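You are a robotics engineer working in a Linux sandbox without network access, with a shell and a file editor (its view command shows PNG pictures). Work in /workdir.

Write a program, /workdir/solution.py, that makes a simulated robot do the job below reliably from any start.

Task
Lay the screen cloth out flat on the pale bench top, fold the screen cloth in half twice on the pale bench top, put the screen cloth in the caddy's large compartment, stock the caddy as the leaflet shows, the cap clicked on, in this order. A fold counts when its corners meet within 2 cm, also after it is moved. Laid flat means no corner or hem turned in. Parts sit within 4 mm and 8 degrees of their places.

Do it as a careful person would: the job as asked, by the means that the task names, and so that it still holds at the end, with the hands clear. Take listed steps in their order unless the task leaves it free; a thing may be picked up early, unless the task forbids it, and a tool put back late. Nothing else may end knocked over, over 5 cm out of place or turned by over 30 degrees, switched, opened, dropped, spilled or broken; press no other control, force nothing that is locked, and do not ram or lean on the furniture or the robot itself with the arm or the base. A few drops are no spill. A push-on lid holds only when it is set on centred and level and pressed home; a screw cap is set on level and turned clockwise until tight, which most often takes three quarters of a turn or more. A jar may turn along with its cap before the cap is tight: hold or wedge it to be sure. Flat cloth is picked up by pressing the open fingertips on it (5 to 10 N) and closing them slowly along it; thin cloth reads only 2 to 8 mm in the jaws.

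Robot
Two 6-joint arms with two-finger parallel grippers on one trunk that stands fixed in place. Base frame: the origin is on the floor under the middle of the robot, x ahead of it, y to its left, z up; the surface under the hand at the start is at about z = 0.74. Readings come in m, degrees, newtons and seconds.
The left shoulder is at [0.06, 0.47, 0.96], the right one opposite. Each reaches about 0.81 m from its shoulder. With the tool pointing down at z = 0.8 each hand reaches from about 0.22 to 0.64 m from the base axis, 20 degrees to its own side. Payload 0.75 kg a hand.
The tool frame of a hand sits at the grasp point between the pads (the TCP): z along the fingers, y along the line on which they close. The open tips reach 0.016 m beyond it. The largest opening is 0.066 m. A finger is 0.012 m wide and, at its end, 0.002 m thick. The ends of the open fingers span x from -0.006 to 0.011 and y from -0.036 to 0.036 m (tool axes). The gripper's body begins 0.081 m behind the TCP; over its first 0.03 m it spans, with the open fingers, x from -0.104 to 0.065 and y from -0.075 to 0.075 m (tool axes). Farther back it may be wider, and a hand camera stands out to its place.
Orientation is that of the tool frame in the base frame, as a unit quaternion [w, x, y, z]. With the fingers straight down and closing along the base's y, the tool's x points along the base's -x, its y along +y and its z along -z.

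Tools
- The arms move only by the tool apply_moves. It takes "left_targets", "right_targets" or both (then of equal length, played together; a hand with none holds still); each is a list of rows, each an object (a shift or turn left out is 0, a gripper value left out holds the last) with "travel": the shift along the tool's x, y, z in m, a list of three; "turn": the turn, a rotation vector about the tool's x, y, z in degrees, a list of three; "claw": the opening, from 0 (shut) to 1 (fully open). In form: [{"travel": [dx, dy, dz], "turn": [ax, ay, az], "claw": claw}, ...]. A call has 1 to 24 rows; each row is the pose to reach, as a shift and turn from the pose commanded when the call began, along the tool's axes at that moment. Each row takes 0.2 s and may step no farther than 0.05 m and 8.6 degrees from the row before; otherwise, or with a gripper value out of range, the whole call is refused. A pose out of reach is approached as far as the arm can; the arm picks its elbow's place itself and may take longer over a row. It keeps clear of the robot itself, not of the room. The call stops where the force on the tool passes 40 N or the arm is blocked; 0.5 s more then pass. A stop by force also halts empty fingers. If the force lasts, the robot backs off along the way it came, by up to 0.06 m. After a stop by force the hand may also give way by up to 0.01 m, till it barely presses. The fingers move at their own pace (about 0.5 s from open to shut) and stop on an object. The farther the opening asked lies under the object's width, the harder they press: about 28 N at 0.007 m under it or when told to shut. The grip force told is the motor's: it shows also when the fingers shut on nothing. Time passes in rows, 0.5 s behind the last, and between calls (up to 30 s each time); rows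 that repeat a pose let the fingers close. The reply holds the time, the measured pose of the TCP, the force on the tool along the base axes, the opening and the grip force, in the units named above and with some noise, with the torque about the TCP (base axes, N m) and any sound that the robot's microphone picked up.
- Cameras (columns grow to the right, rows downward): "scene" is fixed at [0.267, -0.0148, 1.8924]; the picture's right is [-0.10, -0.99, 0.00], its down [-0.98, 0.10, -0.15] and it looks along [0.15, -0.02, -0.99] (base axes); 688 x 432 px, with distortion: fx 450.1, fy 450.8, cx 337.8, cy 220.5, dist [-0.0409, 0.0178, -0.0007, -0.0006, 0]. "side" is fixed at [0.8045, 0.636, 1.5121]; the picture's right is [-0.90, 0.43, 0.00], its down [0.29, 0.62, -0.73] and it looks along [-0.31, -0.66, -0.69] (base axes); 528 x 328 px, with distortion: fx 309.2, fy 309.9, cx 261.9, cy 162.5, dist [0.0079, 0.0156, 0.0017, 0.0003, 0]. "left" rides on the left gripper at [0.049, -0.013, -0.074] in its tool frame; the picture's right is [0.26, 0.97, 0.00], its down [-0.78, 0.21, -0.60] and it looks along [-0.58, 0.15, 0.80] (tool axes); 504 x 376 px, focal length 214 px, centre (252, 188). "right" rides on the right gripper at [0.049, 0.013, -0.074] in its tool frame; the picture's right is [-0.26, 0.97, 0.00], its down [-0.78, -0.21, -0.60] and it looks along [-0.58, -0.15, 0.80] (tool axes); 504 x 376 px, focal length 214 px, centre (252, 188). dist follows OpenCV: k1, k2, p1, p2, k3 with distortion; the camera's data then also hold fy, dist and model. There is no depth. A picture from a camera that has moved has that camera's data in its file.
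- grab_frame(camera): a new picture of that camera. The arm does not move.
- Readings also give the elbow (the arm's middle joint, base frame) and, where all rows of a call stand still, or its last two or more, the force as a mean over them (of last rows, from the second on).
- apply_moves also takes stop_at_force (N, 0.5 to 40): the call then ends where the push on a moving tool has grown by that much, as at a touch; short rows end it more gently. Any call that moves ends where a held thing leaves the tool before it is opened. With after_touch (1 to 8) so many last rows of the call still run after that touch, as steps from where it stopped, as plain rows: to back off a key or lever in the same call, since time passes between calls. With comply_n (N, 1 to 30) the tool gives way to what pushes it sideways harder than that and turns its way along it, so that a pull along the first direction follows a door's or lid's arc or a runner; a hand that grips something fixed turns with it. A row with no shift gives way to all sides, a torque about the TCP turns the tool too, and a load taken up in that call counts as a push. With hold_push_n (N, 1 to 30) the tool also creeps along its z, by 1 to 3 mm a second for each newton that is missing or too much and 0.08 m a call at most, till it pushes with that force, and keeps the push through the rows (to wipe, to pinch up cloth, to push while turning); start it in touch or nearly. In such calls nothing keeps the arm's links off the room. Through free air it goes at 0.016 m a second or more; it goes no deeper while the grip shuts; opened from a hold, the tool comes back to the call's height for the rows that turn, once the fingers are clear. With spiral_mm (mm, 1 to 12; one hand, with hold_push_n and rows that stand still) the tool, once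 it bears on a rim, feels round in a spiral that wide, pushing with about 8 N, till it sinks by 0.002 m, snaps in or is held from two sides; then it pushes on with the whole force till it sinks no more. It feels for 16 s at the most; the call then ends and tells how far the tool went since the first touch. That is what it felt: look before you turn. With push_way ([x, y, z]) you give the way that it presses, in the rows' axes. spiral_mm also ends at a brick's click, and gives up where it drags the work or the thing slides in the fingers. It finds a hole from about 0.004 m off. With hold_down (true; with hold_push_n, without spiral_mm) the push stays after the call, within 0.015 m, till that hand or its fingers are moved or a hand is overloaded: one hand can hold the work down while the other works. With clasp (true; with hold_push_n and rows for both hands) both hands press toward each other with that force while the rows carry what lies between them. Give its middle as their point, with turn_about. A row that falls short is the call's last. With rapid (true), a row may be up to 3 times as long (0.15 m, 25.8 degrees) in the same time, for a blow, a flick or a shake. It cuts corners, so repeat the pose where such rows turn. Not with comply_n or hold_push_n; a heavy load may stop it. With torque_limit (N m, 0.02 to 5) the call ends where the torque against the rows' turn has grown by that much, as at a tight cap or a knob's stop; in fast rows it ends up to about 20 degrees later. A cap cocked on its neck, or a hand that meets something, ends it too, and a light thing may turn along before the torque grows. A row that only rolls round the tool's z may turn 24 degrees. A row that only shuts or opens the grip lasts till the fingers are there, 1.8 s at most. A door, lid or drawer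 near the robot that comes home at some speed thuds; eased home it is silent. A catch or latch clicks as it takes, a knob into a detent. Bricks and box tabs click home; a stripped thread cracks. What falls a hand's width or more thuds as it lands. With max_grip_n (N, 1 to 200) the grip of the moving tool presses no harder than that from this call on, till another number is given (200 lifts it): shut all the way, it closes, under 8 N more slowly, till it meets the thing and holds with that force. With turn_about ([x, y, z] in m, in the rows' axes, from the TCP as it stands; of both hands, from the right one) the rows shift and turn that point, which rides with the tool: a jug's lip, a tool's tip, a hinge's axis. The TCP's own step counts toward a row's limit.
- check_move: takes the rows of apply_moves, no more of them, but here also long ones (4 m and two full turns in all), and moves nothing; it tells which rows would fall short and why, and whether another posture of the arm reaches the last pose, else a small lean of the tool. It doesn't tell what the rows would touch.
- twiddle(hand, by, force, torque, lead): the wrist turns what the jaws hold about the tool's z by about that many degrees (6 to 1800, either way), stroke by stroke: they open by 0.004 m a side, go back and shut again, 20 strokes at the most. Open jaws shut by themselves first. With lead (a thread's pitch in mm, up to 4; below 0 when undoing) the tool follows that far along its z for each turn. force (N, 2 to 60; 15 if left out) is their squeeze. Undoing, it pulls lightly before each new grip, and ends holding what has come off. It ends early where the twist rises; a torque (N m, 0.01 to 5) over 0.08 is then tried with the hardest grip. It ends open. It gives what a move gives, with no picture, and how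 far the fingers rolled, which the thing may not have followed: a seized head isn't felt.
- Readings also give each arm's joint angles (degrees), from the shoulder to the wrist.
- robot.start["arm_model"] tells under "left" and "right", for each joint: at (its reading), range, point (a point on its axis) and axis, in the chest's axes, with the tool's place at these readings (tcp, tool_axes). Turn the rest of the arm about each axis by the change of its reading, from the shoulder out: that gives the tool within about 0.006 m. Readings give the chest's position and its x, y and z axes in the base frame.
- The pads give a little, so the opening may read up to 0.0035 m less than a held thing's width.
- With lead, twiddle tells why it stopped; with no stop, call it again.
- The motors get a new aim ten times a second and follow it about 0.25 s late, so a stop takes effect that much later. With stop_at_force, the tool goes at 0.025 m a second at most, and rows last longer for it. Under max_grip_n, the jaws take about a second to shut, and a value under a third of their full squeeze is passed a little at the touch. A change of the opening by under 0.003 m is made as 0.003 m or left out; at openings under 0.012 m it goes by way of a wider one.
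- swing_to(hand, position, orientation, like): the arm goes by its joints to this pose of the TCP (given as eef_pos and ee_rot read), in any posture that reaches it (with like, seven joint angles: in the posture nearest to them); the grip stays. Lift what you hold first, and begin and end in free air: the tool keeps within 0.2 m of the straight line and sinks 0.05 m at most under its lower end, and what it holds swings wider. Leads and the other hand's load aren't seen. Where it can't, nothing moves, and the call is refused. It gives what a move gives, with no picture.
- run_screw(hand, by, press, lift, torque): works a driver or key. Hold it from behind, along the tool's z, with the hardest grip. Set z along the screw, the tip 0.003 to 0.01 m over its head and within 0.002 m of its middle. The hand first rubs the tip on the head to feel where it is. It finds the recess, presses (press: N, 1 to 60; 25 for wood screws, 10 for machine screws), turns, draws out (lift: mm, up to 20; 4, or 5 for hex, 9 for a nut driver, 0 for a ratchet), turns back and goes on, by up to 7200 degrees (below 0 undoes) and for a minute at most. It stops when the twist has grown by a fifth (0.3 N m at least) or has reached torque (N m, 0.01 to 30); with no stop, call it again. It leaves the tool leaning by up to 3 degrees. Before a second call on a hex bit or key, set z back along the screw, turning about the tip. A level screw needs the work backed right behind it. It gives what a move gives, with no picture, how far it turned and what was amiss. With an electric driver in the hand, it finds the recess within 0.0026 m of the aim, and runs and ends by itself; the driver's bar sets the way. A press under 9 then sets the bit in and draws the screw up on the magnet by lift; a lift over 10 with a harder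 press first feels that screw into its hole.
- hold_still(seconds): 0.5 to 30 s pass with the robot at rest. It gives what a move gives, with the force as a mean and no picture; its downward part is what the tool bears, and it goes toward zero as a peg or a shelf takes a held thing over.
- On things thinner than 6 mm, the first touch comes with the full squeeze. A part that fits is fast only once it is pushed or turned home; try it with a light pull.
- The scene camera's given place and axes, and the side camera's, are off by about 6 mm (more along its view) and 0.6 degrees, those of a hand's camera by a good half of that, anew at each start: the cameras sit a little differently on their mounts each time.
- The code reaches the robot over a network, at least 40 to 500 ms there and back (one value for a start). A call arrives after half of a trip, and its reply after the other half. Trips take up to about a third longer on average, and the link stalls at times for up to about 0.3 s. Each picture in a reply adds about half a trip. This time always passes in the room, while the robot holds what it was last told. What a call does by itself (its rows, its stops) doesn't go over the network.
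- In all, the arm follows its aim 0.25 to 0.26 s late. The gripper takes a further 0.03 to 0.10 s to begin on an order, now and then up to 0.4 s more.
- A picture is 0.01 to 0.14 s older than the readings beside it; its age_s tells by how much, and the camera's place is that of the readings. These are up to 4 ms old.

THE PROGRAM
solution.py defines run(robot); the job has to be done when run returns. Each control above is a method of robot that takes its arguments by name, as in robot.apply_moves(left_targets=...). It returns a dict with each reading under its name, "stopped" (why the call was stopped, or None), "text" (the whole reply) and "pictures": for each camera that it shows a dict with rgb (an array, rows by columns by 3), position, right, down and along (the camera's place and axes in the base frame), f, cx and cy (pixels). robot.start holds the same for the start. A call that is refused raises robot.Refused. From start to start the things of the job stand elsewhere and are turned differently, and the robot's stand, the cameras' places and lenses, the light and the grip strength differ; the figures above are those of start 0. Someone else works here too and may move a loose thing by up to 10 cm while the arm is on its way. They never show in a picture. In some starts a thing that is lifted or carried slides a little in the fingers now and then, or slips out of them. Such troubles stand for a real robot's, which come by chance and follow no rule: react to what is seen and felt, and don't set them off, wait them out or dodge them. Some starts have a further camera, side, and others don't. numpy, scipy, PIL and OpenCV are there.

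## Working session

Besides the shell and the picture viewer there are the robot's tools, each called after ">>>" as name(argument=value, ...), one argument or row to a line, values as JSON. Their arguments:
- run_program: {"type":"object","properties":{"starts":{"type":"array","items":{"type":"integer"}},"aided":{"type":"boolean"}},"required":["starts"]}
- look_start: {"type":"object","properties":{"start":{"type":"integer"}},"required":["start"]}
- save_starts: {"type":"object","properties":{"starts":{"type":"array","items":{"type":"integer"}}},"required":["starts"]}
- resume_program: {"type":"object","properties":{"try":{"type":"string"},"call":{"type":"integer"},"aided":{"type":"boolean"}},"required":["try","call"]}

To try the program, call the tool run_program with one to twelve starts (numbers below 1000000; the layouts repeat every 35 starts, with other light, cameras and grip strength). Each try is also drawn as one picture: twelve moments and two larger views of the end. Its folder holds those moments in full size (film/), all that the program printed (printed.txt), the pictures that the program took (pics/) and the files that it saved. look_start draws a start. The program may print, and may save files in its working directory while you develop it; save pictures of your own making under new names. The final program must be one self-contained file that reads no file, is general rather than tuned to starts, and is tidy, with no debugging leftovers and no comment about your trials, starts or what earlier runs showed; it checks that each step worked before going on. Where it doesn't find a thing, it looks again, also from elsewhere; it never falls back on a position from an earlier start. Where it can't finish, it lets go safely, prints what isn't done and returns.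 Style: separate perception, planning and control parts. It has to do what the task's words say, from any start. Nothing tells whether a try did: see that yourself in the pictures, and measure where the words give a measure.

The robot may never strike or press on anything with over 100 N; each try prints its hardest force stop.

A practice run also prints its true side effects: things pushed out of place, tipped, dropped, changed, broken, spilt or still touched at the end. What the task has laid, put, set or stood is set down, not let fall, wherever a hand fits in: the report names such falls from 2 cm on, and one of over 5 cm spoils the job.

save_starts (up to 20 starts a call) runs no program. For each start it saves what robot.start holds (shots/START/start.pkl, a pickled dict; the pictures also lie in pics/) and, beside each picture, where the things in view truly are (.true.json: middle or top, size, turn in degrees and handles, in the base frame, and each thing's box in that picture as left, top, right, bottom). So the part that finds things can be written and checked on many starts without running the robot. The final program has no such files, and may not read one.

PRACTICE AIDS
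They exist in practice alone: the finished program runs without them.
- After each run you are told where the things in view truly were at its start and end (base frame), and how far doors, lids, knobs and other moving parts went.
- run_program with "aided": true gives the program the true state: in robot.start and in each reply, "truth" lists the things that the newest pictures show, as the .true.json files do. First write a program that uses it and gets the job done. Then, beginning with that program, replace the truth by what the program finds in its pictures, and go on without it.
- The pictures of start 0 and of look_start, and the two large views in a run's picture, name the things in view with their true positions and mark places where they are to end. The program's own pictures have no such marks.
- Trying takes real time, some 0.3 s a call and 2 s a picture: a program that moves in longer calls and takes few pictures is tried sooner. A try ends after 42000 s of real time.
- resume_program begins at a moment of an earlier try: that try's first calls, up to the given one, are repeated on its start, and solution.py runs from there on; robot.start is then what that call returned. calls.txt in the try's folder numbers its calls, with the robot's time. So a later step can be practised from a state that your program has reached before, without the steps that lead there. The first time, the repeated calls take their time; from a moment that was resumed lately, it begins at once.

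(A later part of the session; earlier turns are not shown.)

```bash
cd /workdir/dev; cp -r ../src /workdir/dev/src_051; cat > /tmp/e.py <<'EOF'
import sys,re; sys.path.insert(0,'/workdir/dev')
from ed import sub
def cut(p,a,b,new):
    p='/workdir/'+p; s=open(p).read(); i=s.index(a); j=s.index(b,i) if b else len(s); open(p,'w').write(s[:i]+new+s[j:])
# ---- planning
sub('src/31_plan_hands.py',('''    tilts = [[level_tilt(side, bar_tip(side, key), key[3] + twists[side]) * (key[2] < BENCH_Z + 0.05) for side in SIDES]
             for key in np.array(keys)]
    rows = filled_in(np.c_[keys, tilts])
''','''    low = np.array(keys)[:, 2] < BENCH_Z + 0.05
    tilts = [max((level_tilt(side, bar_tip(side, key), key[3] + twists[side]) for key in np.array(keys)[low]), key=abs, default=0)
             for side in SIDES]
    rows = filled_in(np.c_[keys, np.outer(low, tilts)])
'''),
('''    floor: float = BENCH_Z

    def above(self, height, roll=0.0):
        """The pose with the fingertips' lowest edge so high over the floor."""
        lowest = 0.005 * abs(np.sin(np.radians(self.tilt)))
        return Pose.with_tip(at_height(self.place, self.floor + height + lowest), hand_axes(self.yaw, self.tilt) @ rot_x(roll))
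''','''    floor: float = BENCH_Z
    roll: float = 0.0

    def above(self, height):
        """The pose with the fingertips' lowest edge so high over the floor."""
        lowest = 0.005 * abs(np.sin(np.radians(self.tilt)))
        return Pose.with_tip(at_height(self.place, self.floor + height + lowest), hand_axes(self.yaw, self.tilt) @ rot_x(self.roll))

    def dipping(self, way, angle):
        """The same with the hand rolled, so that the finger on the side of the heading way is the lower."""
        return replace(self, roll=angle * np.sign(wrap(way - self.yaw)))
'''))
sub('src/33_plan_cloth.py',("(0, 0.5, 3)[held]","(0, 0.5, 8)[held]"),("best = (7.0 if cloth.share < 0.62 else 14.0, None)","best = (7.0 if cloth.share < 0.35 else 10.0 if cloth.share < 0.62 else 14.0, None)"),
("doubt + 1.0 * (cdist","doubt + 3.0 * (cdist"),
("back=0.7, pull=0.02, extra=0.024)","back=0.7, pull=0.05, extra=0.02)"),
("        keys = trail.keys(end, way, wrap(way, 180) - 90, key[4])\n","        keys = trail.keys(end, way, wrap(way, 180) - 90, key[4])\n"),
("CLOTH_DIAGONAL = 0.41\n",""))
cut('src/33_plan_cloth.py','def presses_at','def plan_slide','''def presses_at(errors, bench, rim, inward, shift):
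    """The ways for shut fingers to press on the cloth just inside a point of its rim and shift it, best first."""
    places = rim + np.arange(0.02, 0.1, 0.004)[:, None] * inward
    found, solids = [], bench.solids()
    for place in places[bench.cloth.depth(places) > 0.017][:7:3]:
        for turn in (0, -40, 40, -80, 80) if len(found) < 3 else ():
            yaw = heading(place - SHOULDER[errors.side][:2]) + turn
            tilt = max(level_tilt(errors.side, at_height(at, BENCH_Z - 0.005), yaw) for at in (place, place + shift))
            options = (Pinch(place, yaw, tilt + more, 0.0, ((tilt + more) / 30) ** 2 + (length(place - rim) / 0.04) ** 2 + (turn / 200) ** 2)
                       for more in (0, 15, -15))
            found += itertools.islice((press for press in options if press.possible(errors, solids)
                                       and replace(press, place=place + shift).possible(errors, solids)), 1)
    return sorted(found, key=lambda press: press.cost)


def plan_draw(errors, bench, options):
    """The best of some options (cost, two points of the rim, the ways in from them, their shifts): its points,
    and the hands' presses and shifts; or None."""
    best = np.inf, None
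    for (cost, *ends), order in itertools.product(sorted(options, key=lambda option: option[0]), (1, -1)):
        ways = [presses_at(errors[side], bench, *end) if cost < best[0] else [] for side, *end in zip(SIDES[::order], *ends)]
        for pair in itertools.product(*ways):
            total, presses = cost + pair[0].cost + pair[1].cost, dict(zip(SIDES[::order], pair))
            if total < best[0] and both_fit(errors, presses):
                best = total, (ends[0], presses, dict(zip(SIDES[::order], ends[2])))
    return best[1]


def slack_lines(cloth):
    """Lines across the cloth that are too short, each with its lack. A pull along the weave cannot do harm,
    but a diagonal must not be drawn longer than the weave allows, or it rises in a ridge."""
    frame, weave = cloth.frame(), cloth.weave()
    spans = length(weave[:, :, 1] - weave[:, :, 0])
    diagonal = length(np.minimum(spans.max(1), CLOTH_SIDE - 0.002))
    lines = [(ends, CLOTH_SIDE - span) for ends, span in zip(weave.reshape(-1, 2, 2), spans.flat) if span < CLOTH_SIDE - 0.009]
    return lines + [(ends, min(lack, 0.03)) for ends in (frame[::2], frame[1::2]) if (lack := diagonal - length(ends[1] - ends[0])) > 0.006]


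def plan_pull(errors, bench, in_vain):
    """How to pull the cloth taut along a slack line, unless such a line has been pulled in vain; or None."""
    options = []
    for (ends, lack), share in itertools.product(slack_lines(bench.cloth), (0.5, 0.3, 0.7, 0.1, 0.9)):
        inward = unit(ends[::-1] - ends)
        shifts = -inward * (lack * np.array([[share], [1 - share]]) + TUNE['extra'] / 2)
        cramped = ((np.maximum(0.02 - room_at(bench, ends + shifts), 0) / 0.015) ** 2).sum()
        if all(abs(inward[0] @ unit(other[1] - other[0])) < 0.9 for other in in_vain):
            options.append((cramped + abs(share - 0.5) - lack / 0.008, ends, inward, shifts))
    log('slack', [(mm(e.mean(0)), round(float(heading(e[1] - e[0]))), round(1000 * l)) for e, l in slack_lines(bench.cloth)])  #D
    return plan_draw(errors, bench, options)


def plan_stroke(errors, bench, corner):
    """How one finger pins the cloth inside a turned-up corner while the other sweeps out over it:
    the hand, and its grips at the start and at the end; or None."""
    outward, solids, options = unit(corner - bench.cloth.middle), bench.solids(), []
    width = min(0.02 - 2 * bench.cloth.depth(corner)[0], FULL_OPENING - 0.004)
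    for side in SIDES:
        for end in pinches(errors[side], Spot(corner - (width / 2 - 0.002) * outward, heading(outward) + 90, 15, width + 0.004), solids):
            end = end.dipping(heading(-outward), 3)
            start = replace(end, place=end.place - (end.opening - 0.006) / 2 * outward, opening=0.006)
            options += [(side, start, end)] if start.possible(errors[side], solids) else []
    return min(options, key=lambda option: option[2].cost, default=None)


''')
sub('src/33_plan_cloth.py',("+ way / 0.03, corners, np.array([(way + 0.008) * ahead] * 2)))","+ way / 0.03,\n                            corners, unit(bench.cloth.middle - corners), np.array([(way + 0.008) * ahead] * 2)))"))
sub('src/22_cloth_view.py',('''    def side_facing(self''','''    def weave(self):
        """The ends of five lines from side to side, in each of the two directions of the weave."""
        frame, lines = self.frame(), []
        for a, b, c, d in (frame, np.roll(frame, 1, 0)):
            for ends in np.linspace([a, d], [b, c], 11)[1::2]:
                lines.append(ends + self.depth(ends)[:, None] * unit(ends - ends[::-1]))
        return np.reshape(lines, (2, 5, 2, 2))

    def side_facing(self'''))
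sub('src/34_plan_folds.py',("b1=0.004, b2=0.004, drag=0.03","b1=0.0, b2=0.0, drag=0.015, o1=0.034, roll=62, last=0.036"),("heading(along), 0, 0.04)","heading(along), 0, TUNE['o1'])"))
cut('src/34_plan_folds.py','def spine_path','def plan_second_fold','''def trailing(grip, place, height, way, roll):
    """The key for a hand that draws the cloth by its spine towards the heading way, rolled to point back along it."""
    yaw = grip.yaw + wrap(way + 90 - grip.yaw, 180)
    return [*place, BENCH_Z + height, yaw, grip.tilt * (roll == 0), roll * np.sign(wrap(way - yaw))]


def plan_spine_lay(errors, bench, grip):
    """Paths that lay the cloth, held by its spine, on the bench with the spine towards the caddy; and their heading.
    The hand rolls till the spine is nearly level: the layers of a spine that is laid down upright end out of line."""
    steps = paying_out(FOLD_HANG, TUNE['last'], TUNE['drag'])
    trail = Trail(steps, sheet_shape(CLOTH_SIDE / 2, steps[0][0], 0.15), {way: ((way + 90) / 20) ** 2 for way in range(-100, -59, 10)},
                  (bench.corner[0] + 0.17, -0.2))
    top = [*grip.key(FOLD_HANG + 0.03), 0]
    for _, end, way in trail.sites(bench, [errors.side])[:30]:
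        keys = [trailing(grip, end - back * direction(way), height, way, share * TUNE['roll'])
                for (back, height), share in zip(steps, (0, 0.25, 0.7, 1))]
        paths = {errors.side: hand_path(errors, filled_in([[*grip.key(SPINE_LIFT), 0], top, [*keys[0][:2], top[2], *keys[0][3:]], *keys]))}
        if paths_clear(paths, bench.solids()):
            log('spine lay', mm(grip.place), round(grip.yaw), grip.tilt, mm(end), way)  #D
            return paths, way
    return None


''')
cut('src/34_plan_folds.py','def spine_grips',None,'''def plan_carry(errors, bench):
    """A grip on the middle of the spine, and paths that draw the folded cloth over the caddy's wall into the compartment.
    The cloth never hangs free on the way, so its layers stay as they lie."""
    middle, inward = bench.cloth.side_facing(bench.fold_faces)
    box = bench.compartment()
    for grip in pinches(errors, Spot(middle + 0.025 * inward, heading(inward) + 90, 0, FULL_OPENING), bench.solids()):
        keys = [[*grip.key(SPINE_LIFT), 0], trailing(grip, grip.place - 0.03 * inward, 0.055, heading(-inward), 30)]
        keys += [trailing(grip, box.place((0, across)), height, box.yaw - 90, roll)
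                 for across, height, roll in ((0.11, 0.065, 50), (-0.03, 0.06, 52), (-0.062, 0.044, 52))]
        paths = {errors.side: hand_path(errors, filled_in(keys))}
        if paths_clear(paths, bench.solids()):
            return grip.dipping(heading(-inward), 4), paths
    return None
''')
# ---- control
sub('src/51_cloth_skills.py',("heights=(0.012, 0.007, 0.003, 0.001), roll=0.0):","heights=(0.012, 0.007, 0.003, 0.001)):"),("grip.above(height, roll) for","grip.above(height) for"),
("def scoop(rig, side, grip, roll):","def scoop(rig, side, grip):"),("(0.013, 0.009, 0.006, 0.005), roll)","(0.013, 0.009, 0.006, 0.005))"))
cut('src/51_cloth_skills.py','def iron_out','def release','''def sweep(rig, goals, opening=0.0):
    """Press the fingertips down and take them along the bench to their goals, opening evenly on the way; then lift them."""
    shares = np.r_[[0.0] * 5, eased(12), 1.0]
    rig.play({side: [rig.arms[side].goal] * 5 + straight(rig.arms[side].goal, goal, count=12) for side, goal in goals.items()},
             {side: rig.arms[side].opening * (1 - shares) + opening * shares for side in goals}, hold_push_n=TUNE['press'])
    log('swept', {s: (a.width, mm(a.goal.tip[:2]), mm(a.pose.tip - a.goal.tip), a.force.round().tolist()) for s, a in rig.arms.items() if s in goals})  #D
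    film(rig, 'swept', goals)  #D
    lift_off(rig, goals)


def lay_and_iron(rig, paths):
    """Follow paths down to the bench. On their level rest, the fingers press and open, which draws their ridge out of the cloth."""
    count = 1 + sum(pose.tip[2] > paths["left"][-1].tip[2] + 0.001 for pose in paths["left"])
    follow(rig, {side: path[:count] for side, path in paths.items()})
    rig.grip({side: 0.012 for side in paths}, rows=2)
    film(rig, 'down', paths)  #D
    sweep(rig, {side: path[-1] for side, path in paths.items()}, FULL_OPENING - 0.003)


def draw_along(rig, presses, shifts):
    """Press on the cloth at two places and shift them: apart, to take out the pleats between, or both the same way."""
    come_down(rig, presses)
    sweep(rig, {side: rig.arms[side].goal.shifted(np.r_[shift, 0]) for side, shift in shifts.items()})


def stroke(rig, side, start, end):
    come_down(rig, {side: start})
    film(rig, 'stroke', [side])  #D
    sweep(rig, {side: end.above(0.001)}, end.opening)


''')
# ---- jobs
cut('src/63_cloth_jobs.py','def lay_down','def stretch_and_lay','''def needed(plan):
    if plan is None:
        raise Mishap("the hands have no way to do that with the cloth")
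    return plan


''')
sub('src/63_cloth_jobs.py',("lay_down(rig, plan_bar_lay(rig.errors, bench, key, twists, Trail(paying_out(hang), sheet_shape(key[4], hang), ways)))","follow(rig, needed(plan_bar_lay(rig.errors, bench, key, twists, Trail(paying_out(hang), sheet_shape(key[4], hang), ways)))[0])"),
("        pull_out_pleats(rig, bench)\n        slide_clear(rig, bench)\n","        smooth(rig, bench)\n"),
("            draw_along(rig, *slide)\n","            draw_along(rig, *slide[1:])\n"))
cut('src/63_cloth_jobs.py',"    back, shape = TUNE",'def hang_and_lay','''    back, ironing = TUNE['back'] * flap, TUNE['pull']
    steps = np.add(paying_out(hang, flap + 0.017) + [(0, flap + 0.008), (back, 0.008), (back, 0.002)], [ironing - back, 0])
    trail = Trail([*steps, (0, 0.002)], sheet_shape(key[4], hang + 0.035, flap + 0.035), ways)
    lay_and_iron(rig, needed(plan_bar_lay(rig.errors, bench, key, twists, trail))[0])
    log('DID deep', 'towards' if ways is TOWARDS else 'away', 'gap %.0f flap %.0f' % (1000 * key[4], 1000 * flap))  #D
    return np.array([arm.pose.tip[:2] for arm in rig.arms.values()])


''')
cut('src/63_cloth_jobs.py','def pull_out_pleats','def slide_clear','''def pull_out_pleats(rig, bench):
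    """Pull the cloth taut along its slack lines. A line that does not give ends in a hem that is turned in."""
    in_vain = []
    for _ in range(6):
        before = bench.cloth
        if before.share < 0.55 or not (pull := plan_pull(rig.errors, bench, in_vain)):
            return
        draw_along(rig, *pull[1:])
        log('DID pull', mm(pull[0]))  #D
        look_at_cloth(rig, bench)
        along = unit(pull[0][1] - pull[0][0])
        if bench.cloth.spread(along) < before.spread(along) + 0.0004:
            in_vain.append(pull[0])


def stroke_corners(rig, bench):
    """Stroke each corner that falls short by a little outwards."""
    stroked = [bench.cloth.middle]
    while bench.cloth.share > 0.93:
        corners = bench.cloth.full_corners()
        lacks = -bench.cloth.depth(corners)
        corners = corners[(lacks > 0.0065) & (lacks < 0.026) & (cdist(corners, stroked).min(1) > 0.1)]
        if not len(corners):
            return
        stroked.append(corners[0])
        if plan := plan_stroke(rig.errors, bench, corners[0]):
            stroke(rig, *plan)
            log('DID k', mm(corners[0]))  #D
            look_at_cloth(rig, bench)


def smooth(rig, bench):
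    """Mend what can be mended without lifting the cloth."""
    pull_out_pleats(rig, bench)
    slide_clear(rig, bench)
    stroke_corners(rig, bench)


''')
cut('src/64_fold_jobs.py','def needed','def fold_once','')
sub('src/64_fold_jobs.py',('    release(rig, ["right"])\n','    film(rig, "f2", ["side"])  #D\n    slip_out(rig, "right")\n'),("grip, roll, paths = needed","grip, paths = needed"),('scoop(rig, "right", grip, roll)','scoop(rig, "right", grip)'))
sub('dev/dbg.py',('''def film(rig,tag):
    for c in FILM: shot(rig.look(c),tag+'_'+c[0])''','''def film(rig,tag,cams):
    if tag in FILM:
        for c in cams:
            try: shot(rig.look(c),tag+'_'+c[0])
            except rig.robot.Refused: pass
        clog(tag)'''))
EOF
python3 /tmp/e.py; cat >> ed.py <<'EOF'
def cut(p,a,b,new):
    p='/workdir/'+p; s=open(p).read(); i=s.index(a); j=s.index(b,i) if b else len(s); open(p,'w').write(s[:i]+new+s[j:])
EOF
python3 build.py; cat > a28.py <<'EOF'
from a25 import *
lib.log=lambda *a:None
for pat in ['051_start7/c*_f4.pkl','051_start7/c*_f5.pkl','051_start7/c*_f8.pkl','051_start2/c*_f4.pkl','051_start21/c*_f6.pkl','051_start21/c*_f16.pkl','051_start3/c*_f3.pkl','051_start3/c*_f7.pkl','051_start0/c*_f10.pkl','051_start4/c*_f12.pkl','051_start4/c*_f17.pkl','051_start18/c*_f4.pkl']:
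    b,V,d=loadc(glob.glob('/workdir/runs/'+pat)[0]); t=time.time(); P=plan_pull(ERR,b,[])
    print(pat,[(round(float(wrap(heading(e[1]-e[0]),180))),round(1000*l)) for e,l in slack_lines(b.cloth)],P and (lib.mm(P[0]),[(round(p.tilt),lib.mm(P[2][s])) for s,p in P[1].items()]),'%.1f'%(time.time()-t), [(p[0][0],round(p[2].tilt)) if (p:=plan_stroke(ERR,b,c)) else None for c in b.cloth.full_corners()] if b.cloth.share>.93 else '')
seen=set()
for s,n,k,ok,f in steps('051'):
    if k in(1,2) and (s,k) not in seen:
        seen.add((s,k)); b,V,d=loadc(f); b.fold_faces=np.array([-1,0] if k==1 else [0,-1]); t=time.time()
        P=(plan_second_fold if k==1 else plan_carry)(ERR['right'],b)
        print(s,k,lib.mm(b.corner),P and (lib.mm(P[1]['right'][-1].tip),P[2:],len(P[1]['right']),round(min(reach_left(ERR['right'],p) for p in P[1]['right']))),'%.1f'%(time.time()-t))
EOF
python3 a28.py
```

```text
051_start7/c*_f4.pkl [(11, 54), (10, 45), (10, 45), (9, 51), (9, 58), (-41, 8)] ([[518, 41], [285, 5]], [(18, [27, 4]), (0, [-50, -8])]) 3.6 
051_start7/c*_f5.pkl [(5, 15), (-41, 6)] ([[266, 49], [571, -221]], [(0, [-10, 9]), (0, [10, -9])]) 1.8 [('l', 14), ('r', 0), ('r', 0), ('r', 0)]
051_start7/c*_f8.pkl [(3, 39), (3, 41), (3, 45), (4, 47), (4, 47)] ([[475, 49], [228, 32]], [(8, [52, 4]), (0, [-15, -1])]) 1.9 
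051_start2/c*_f4.pkl [(6, 95), (7, 120), (7, 127), (7, 132), (8, 131), (65, 13), (-54, 21)] ([[488, -143], [315, -163]], [(25, [117, 13]), (43, [-22, -3])]) 3.5 
051_start21/c*_f6.pkl [(-83, 12), (5, 15), (6, 28), (6, 52), (7, 38), (-45, 30)] ([[342, 16], [608, -247]], [(0, [-18, 18]), (2, [18, -18])]) 2.8 
051_start21/c*_f16.pkl [] None 0.0 [('r', 0), ('r', 0), ('r', 0), ('l', -40)]
051_start3/c*_f3.pkl [(-4, 74), (-4, 68), (-4, 61), (-4, 53), (-4, 51), (-56, 10)] ([[327, 50], [547, 35]], [(19, [-62, 4]), (22, [32, -2])]) 2.8 
051_start3/c*_f7.pkl [(-8, 48), (-9, 40), (-10, 36), (-11, 32), (-12, 18), (80, 16), (79, 23), (77, 28), (76, 24), (-57, 29), (36, 19)] ([[449, 55], [391, -205]], [(0, [5, 23]), (0, [-5, -23])]) 4.6 
051_start0/c*_f10.pkl [(7, 73), (7, 76), (6, 72), (5, 65), (5, 56), (-48, 17)] ([[517, -116], [296, -140]], [(8, [60, 6]), (22, [-31, -3])]) 4.5 
051_start4/c*_f12.pkl [(2, 62), (2, 58), (2, 57), (2, 56), (2, 64), (55, 12)] ([[529, -50], [291, -59]], [(16, [38, 1]), (0, [-38, -1])]) 5.0 
051_start4/c*_f17.pkl [(6, 15)] ([[545, 10], [267, -19]], [(22, [11, 1]), (0, [-23, -2])]) 1.9 [('l', 26), ('r', 0), ('r', 0), ('r', 0)]
051_start18/c*_f4.pkl [(-2, 64), (-2, 69), (-2, 62), (-2, 57), (-2, 51), (50, 12)] ([[327, 75], [556, 67]], [(25, [-42, 1]), (20, [42, -1])]) 5.3 
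0 1 [246, 484] ([403, -164, 776], (-90,), 21, 13) 0.6
2 1 [250, 484] ([420, -151, 776], (-90,), 21, 12) 0.4
2 2 [250, 484] ([472, -494, 784], (), 13, 24) 0.0
3 1 [244, 536] ([414, -111, 776], (-90,), 22, 11) 0.5
3 2 [244, 536] ([465, -445, 784], (), 13, 26) 0.1
5 1 [238, 534] ([408, -113, 776], (-90,), 22, 12) 0.6
5 2 [238, 534] ([456, -447, 784], (), 13, 24) 0.1
6 1 [246, 582] ([416, -66, 776], (-90,), 22, 9) 0.6
6 2 [246, 582] ([461, -398, 784], (), 13, 24) 0.1
18 1 [288, 534] ([445, -101, 776], (-90,), 22, 10) 0.4
18 2 [288, 534] ([511, -443, 784], (), 13, 21) 0.1
19 1 [244, 438] ([414, -210, 776], (-90,), 21, 13) 0.5
19 2 [244, 438] ([469, -542, 784], (), 14, 21) 0.1
27 1 [248, 488] ([455, -147, 776], (-90,), 22, 11) 0.6
27 2 [248, 488] ([470, -493, 784], (), 13, 23) 0.1
```

```bash
cd /workdir/dev; python3 - <<'EOF'
from ed import *
sub('src/22_cloth_view.py',('''    def stretch(self''','''    def spread(self, way):
        """How widely the outline is spread in a direction."""
        return float(np.std(self.points @ way))

    def stretch(self'''))
sub('src/63_cloth_jobs.py',("+ 0.0004","+ 0.0006"))
EOF
cat > t7.py <<'EOF'
def untuck(rig,bench,c):
    u=unit(c-bench.cloth.middle); m=-bench.cloth.depth(c)[0]; pin=c-(2*m+0.016)*u
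    opts=[(g.cost,s,g) for s in SIDES for g in pinches(rig.errors[s],Spot(pin+0.025*u,heading(u)+90,15,0.05),bench.solids())]
    _,s,g=min(opts,key=lambda o:o[0]); at=lambda d,h:replace(g,place=pin+d*u).above(h)
    log('untuck',mm(c),mm(m),s,g.tilt)
    come_down(rig,{s:g}); film(rig,'u',[s])
    rig.play({s:[at(0.025,-0.002)]*3+[at(d,-0.002) for d in np.linspace(0.025,0.004,10)]},{s:np.r_[[0.05]*3,np.linspace(0.05,0.008,10)]}); film(rig,'u',[s])
    rig.play({s:[at(0.004,0.005),at(0.004,0.009)]+[at(d,0.009) for d in np.linspace(0.004,-0.025,6)]},{s:np.r_[0.008,0.008,np.linspace(0.008,0.03,6)]}); film(rig,'u',[s])
    rig.play({s:[at(-0.025,0.005),at(-0.025,0.003)]})
    sweep(rig,{s:at(0.012,0.003)},0.066)
    look_at_cloth(rig,bench)
def folds(rig,bench):
    for k,(name,step,shows) in enumerate(CLOTH_STEPS[1:]):
        for _ in range(2):
            try: step(rig,bench); break
            except Mishap as m: log('MISHAP',m); put_down_anyhow(rig,bench); look_at_cloth(rig,bench)
        look_at_cloth(rig,bench); log('STEP',name,shows(bench),mm(bench.cloth.box())); stage_hook(rig,bench,k+2)
def run(robot):
    rig=rejoin(robot,'051_start7/ready.pkl',158); FILM.extend(['swept','down','stroke','u','f2'])
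    try:
        bench=Bench(rig.look('scene',2)); look_at_cloth(rig,bench)
        spread_once(rig,bench,np.array([[0.26,0.05],[0.26,-0.2]]),0)
        for _ in range(2):
            C=bench.cloth.full_corners(); m=-bench.cloth.depth(C)
            if m.max()>0.008: untuck(rig,bench,C[m.argmax()]); smooth(rig,bench)
        look_at_cloth(rig,bench); log('STEP lay the cloth out flat',lies_flat(bench.cloth),'x'); stage_hook(rig,bench,1)
        folds(rig,bench)
    except Exception: log(traceback.format_exc())
    log('real',time.time()-T0)
EOF
python3 build.py dbg.py t7.py; cat build.py; ls *.py | tr '\n' ' '
```

```text
import glob,sys,os
def source(skip=()):
    return ''.join(open(f).read() for f in sorted(glob.glob('/workdir/src/*.py')))
if __name__=='__main__':
    s=source()
    if len(sys.argv)==1: pass
    open('/workdir/dev/lib.py','w').write(s)
    if 'final' in sys.argv: s=''.join(l for l in s.splitlines(True) if not l.rstrip().endswith('#D')); sys.argv.remove('final')
    for e in sys.argv[1:]: s+='\n\n'+open(e).read()
    open('/workdir/solution.py','w').write(s)
    compile(s,'solution.py','exec')
a1.py a10.py a11.py a12.py a13.py a14.py a15.py a16.py a17.py a18.py a19.py a2.py a20.py a21.py a22.py a23.py a24.py a25.py a26.py a27.py a28.py a3.py a4.py a5.py a6.py a7.py a8.py a9.py build.py c1.py calviews.py data.py dbg.py dry.py e1.py e10.py e11.py e12.py e13.py e14.py e15.py e16.py e17.py e18.py e19.py e2.py e20.py e3.py e30.py e31.py e32.py e33.py e34.py e4.py e40.py e41.py e5.py e6.py e7.py e8.py e9.py ed.py eg.py eh.py fake.py fing.py fit.py kd.py kin.py lag.py lib.py lib_old.py m1.py m2.py m3.py m4.py m5.py prof.py reg.py show.py show2.py sum4.py sum5.py t1.py t2.py t3.py t4.py t5.py t6.py t7.py tcal.py util.py x.py z.py 
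```

>>> resume_program(
  try="051_start7",
  call=158,
  aided=true,
)

```text
start 7: the program ran to its end; ended at 780 s after 204 calls; force stops 0; side effects: none; picture: runs/052_start7/film.png
truly, at the start (base frame, m): screen cloth middle [0.461, 0.15, 0.759], its own corners [[0.574, 0.163, 0.753], [0.499, 0.198, 0.741], [0.377, 0.23, 0.741], [0.488, 0.053, 0.748]], 26% lying open; pale bench top top [0.595, -0.09, 0.74], turned 90.0 degrees; caddy's large compartment top [0.414, -0.385, 0.744], turned -90.0 degrees; screen cleaner middle [0.367, 0.367, 0.799], turned -87.0 degrees; dusting brush middle [0.28, 0.235, 0.8], turned -90.0 degrees; swab tube middle [0.355, 0.059, 0.785], turned -14.0 degrees; air bulb middle [0.34, 0.272, 0.801], turned -26.0 degrees; pump cap middle [0.32, -0.019, 0.755], turned 44.0 degrees; supplies tray middle [0.28, 0.23, 0.749], turned -90.0 degrees
truly, at the end (base frame, m): screen cloth middle [0.39, -0.393, 0.759], its own corners [[0.449, -0.321, 0.748], [0.446, -0.323, 0.745], [0.439, -0.321, 0.745], [0.457, -0.35, 0.759]], 22% lying open; pale bench top top [0.595, -0.09, 0.74], turned 90.0 degrees; caddy's large compartment top [0.414, -0.385, 0.744], turned -90.0 degrees; screen cleaner middle [0.367, 0.367, 0.799], turned -87.0 degrees; dusting brush middle [0.28, 0.235, 0.8], turned -90.0 degrees; swab tube middle [0.433, 0.466, 0.785], turned 46.0 degrees; air bulb middle [0.34, 0.272, 0.801], turned -26.0 degrees; pump cap middle [0.334, 0.464, 0.755], turned 75.0 degrees; supplies tray middle [0.28, 0.23, 0.749], turned -90.0 degrees
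```

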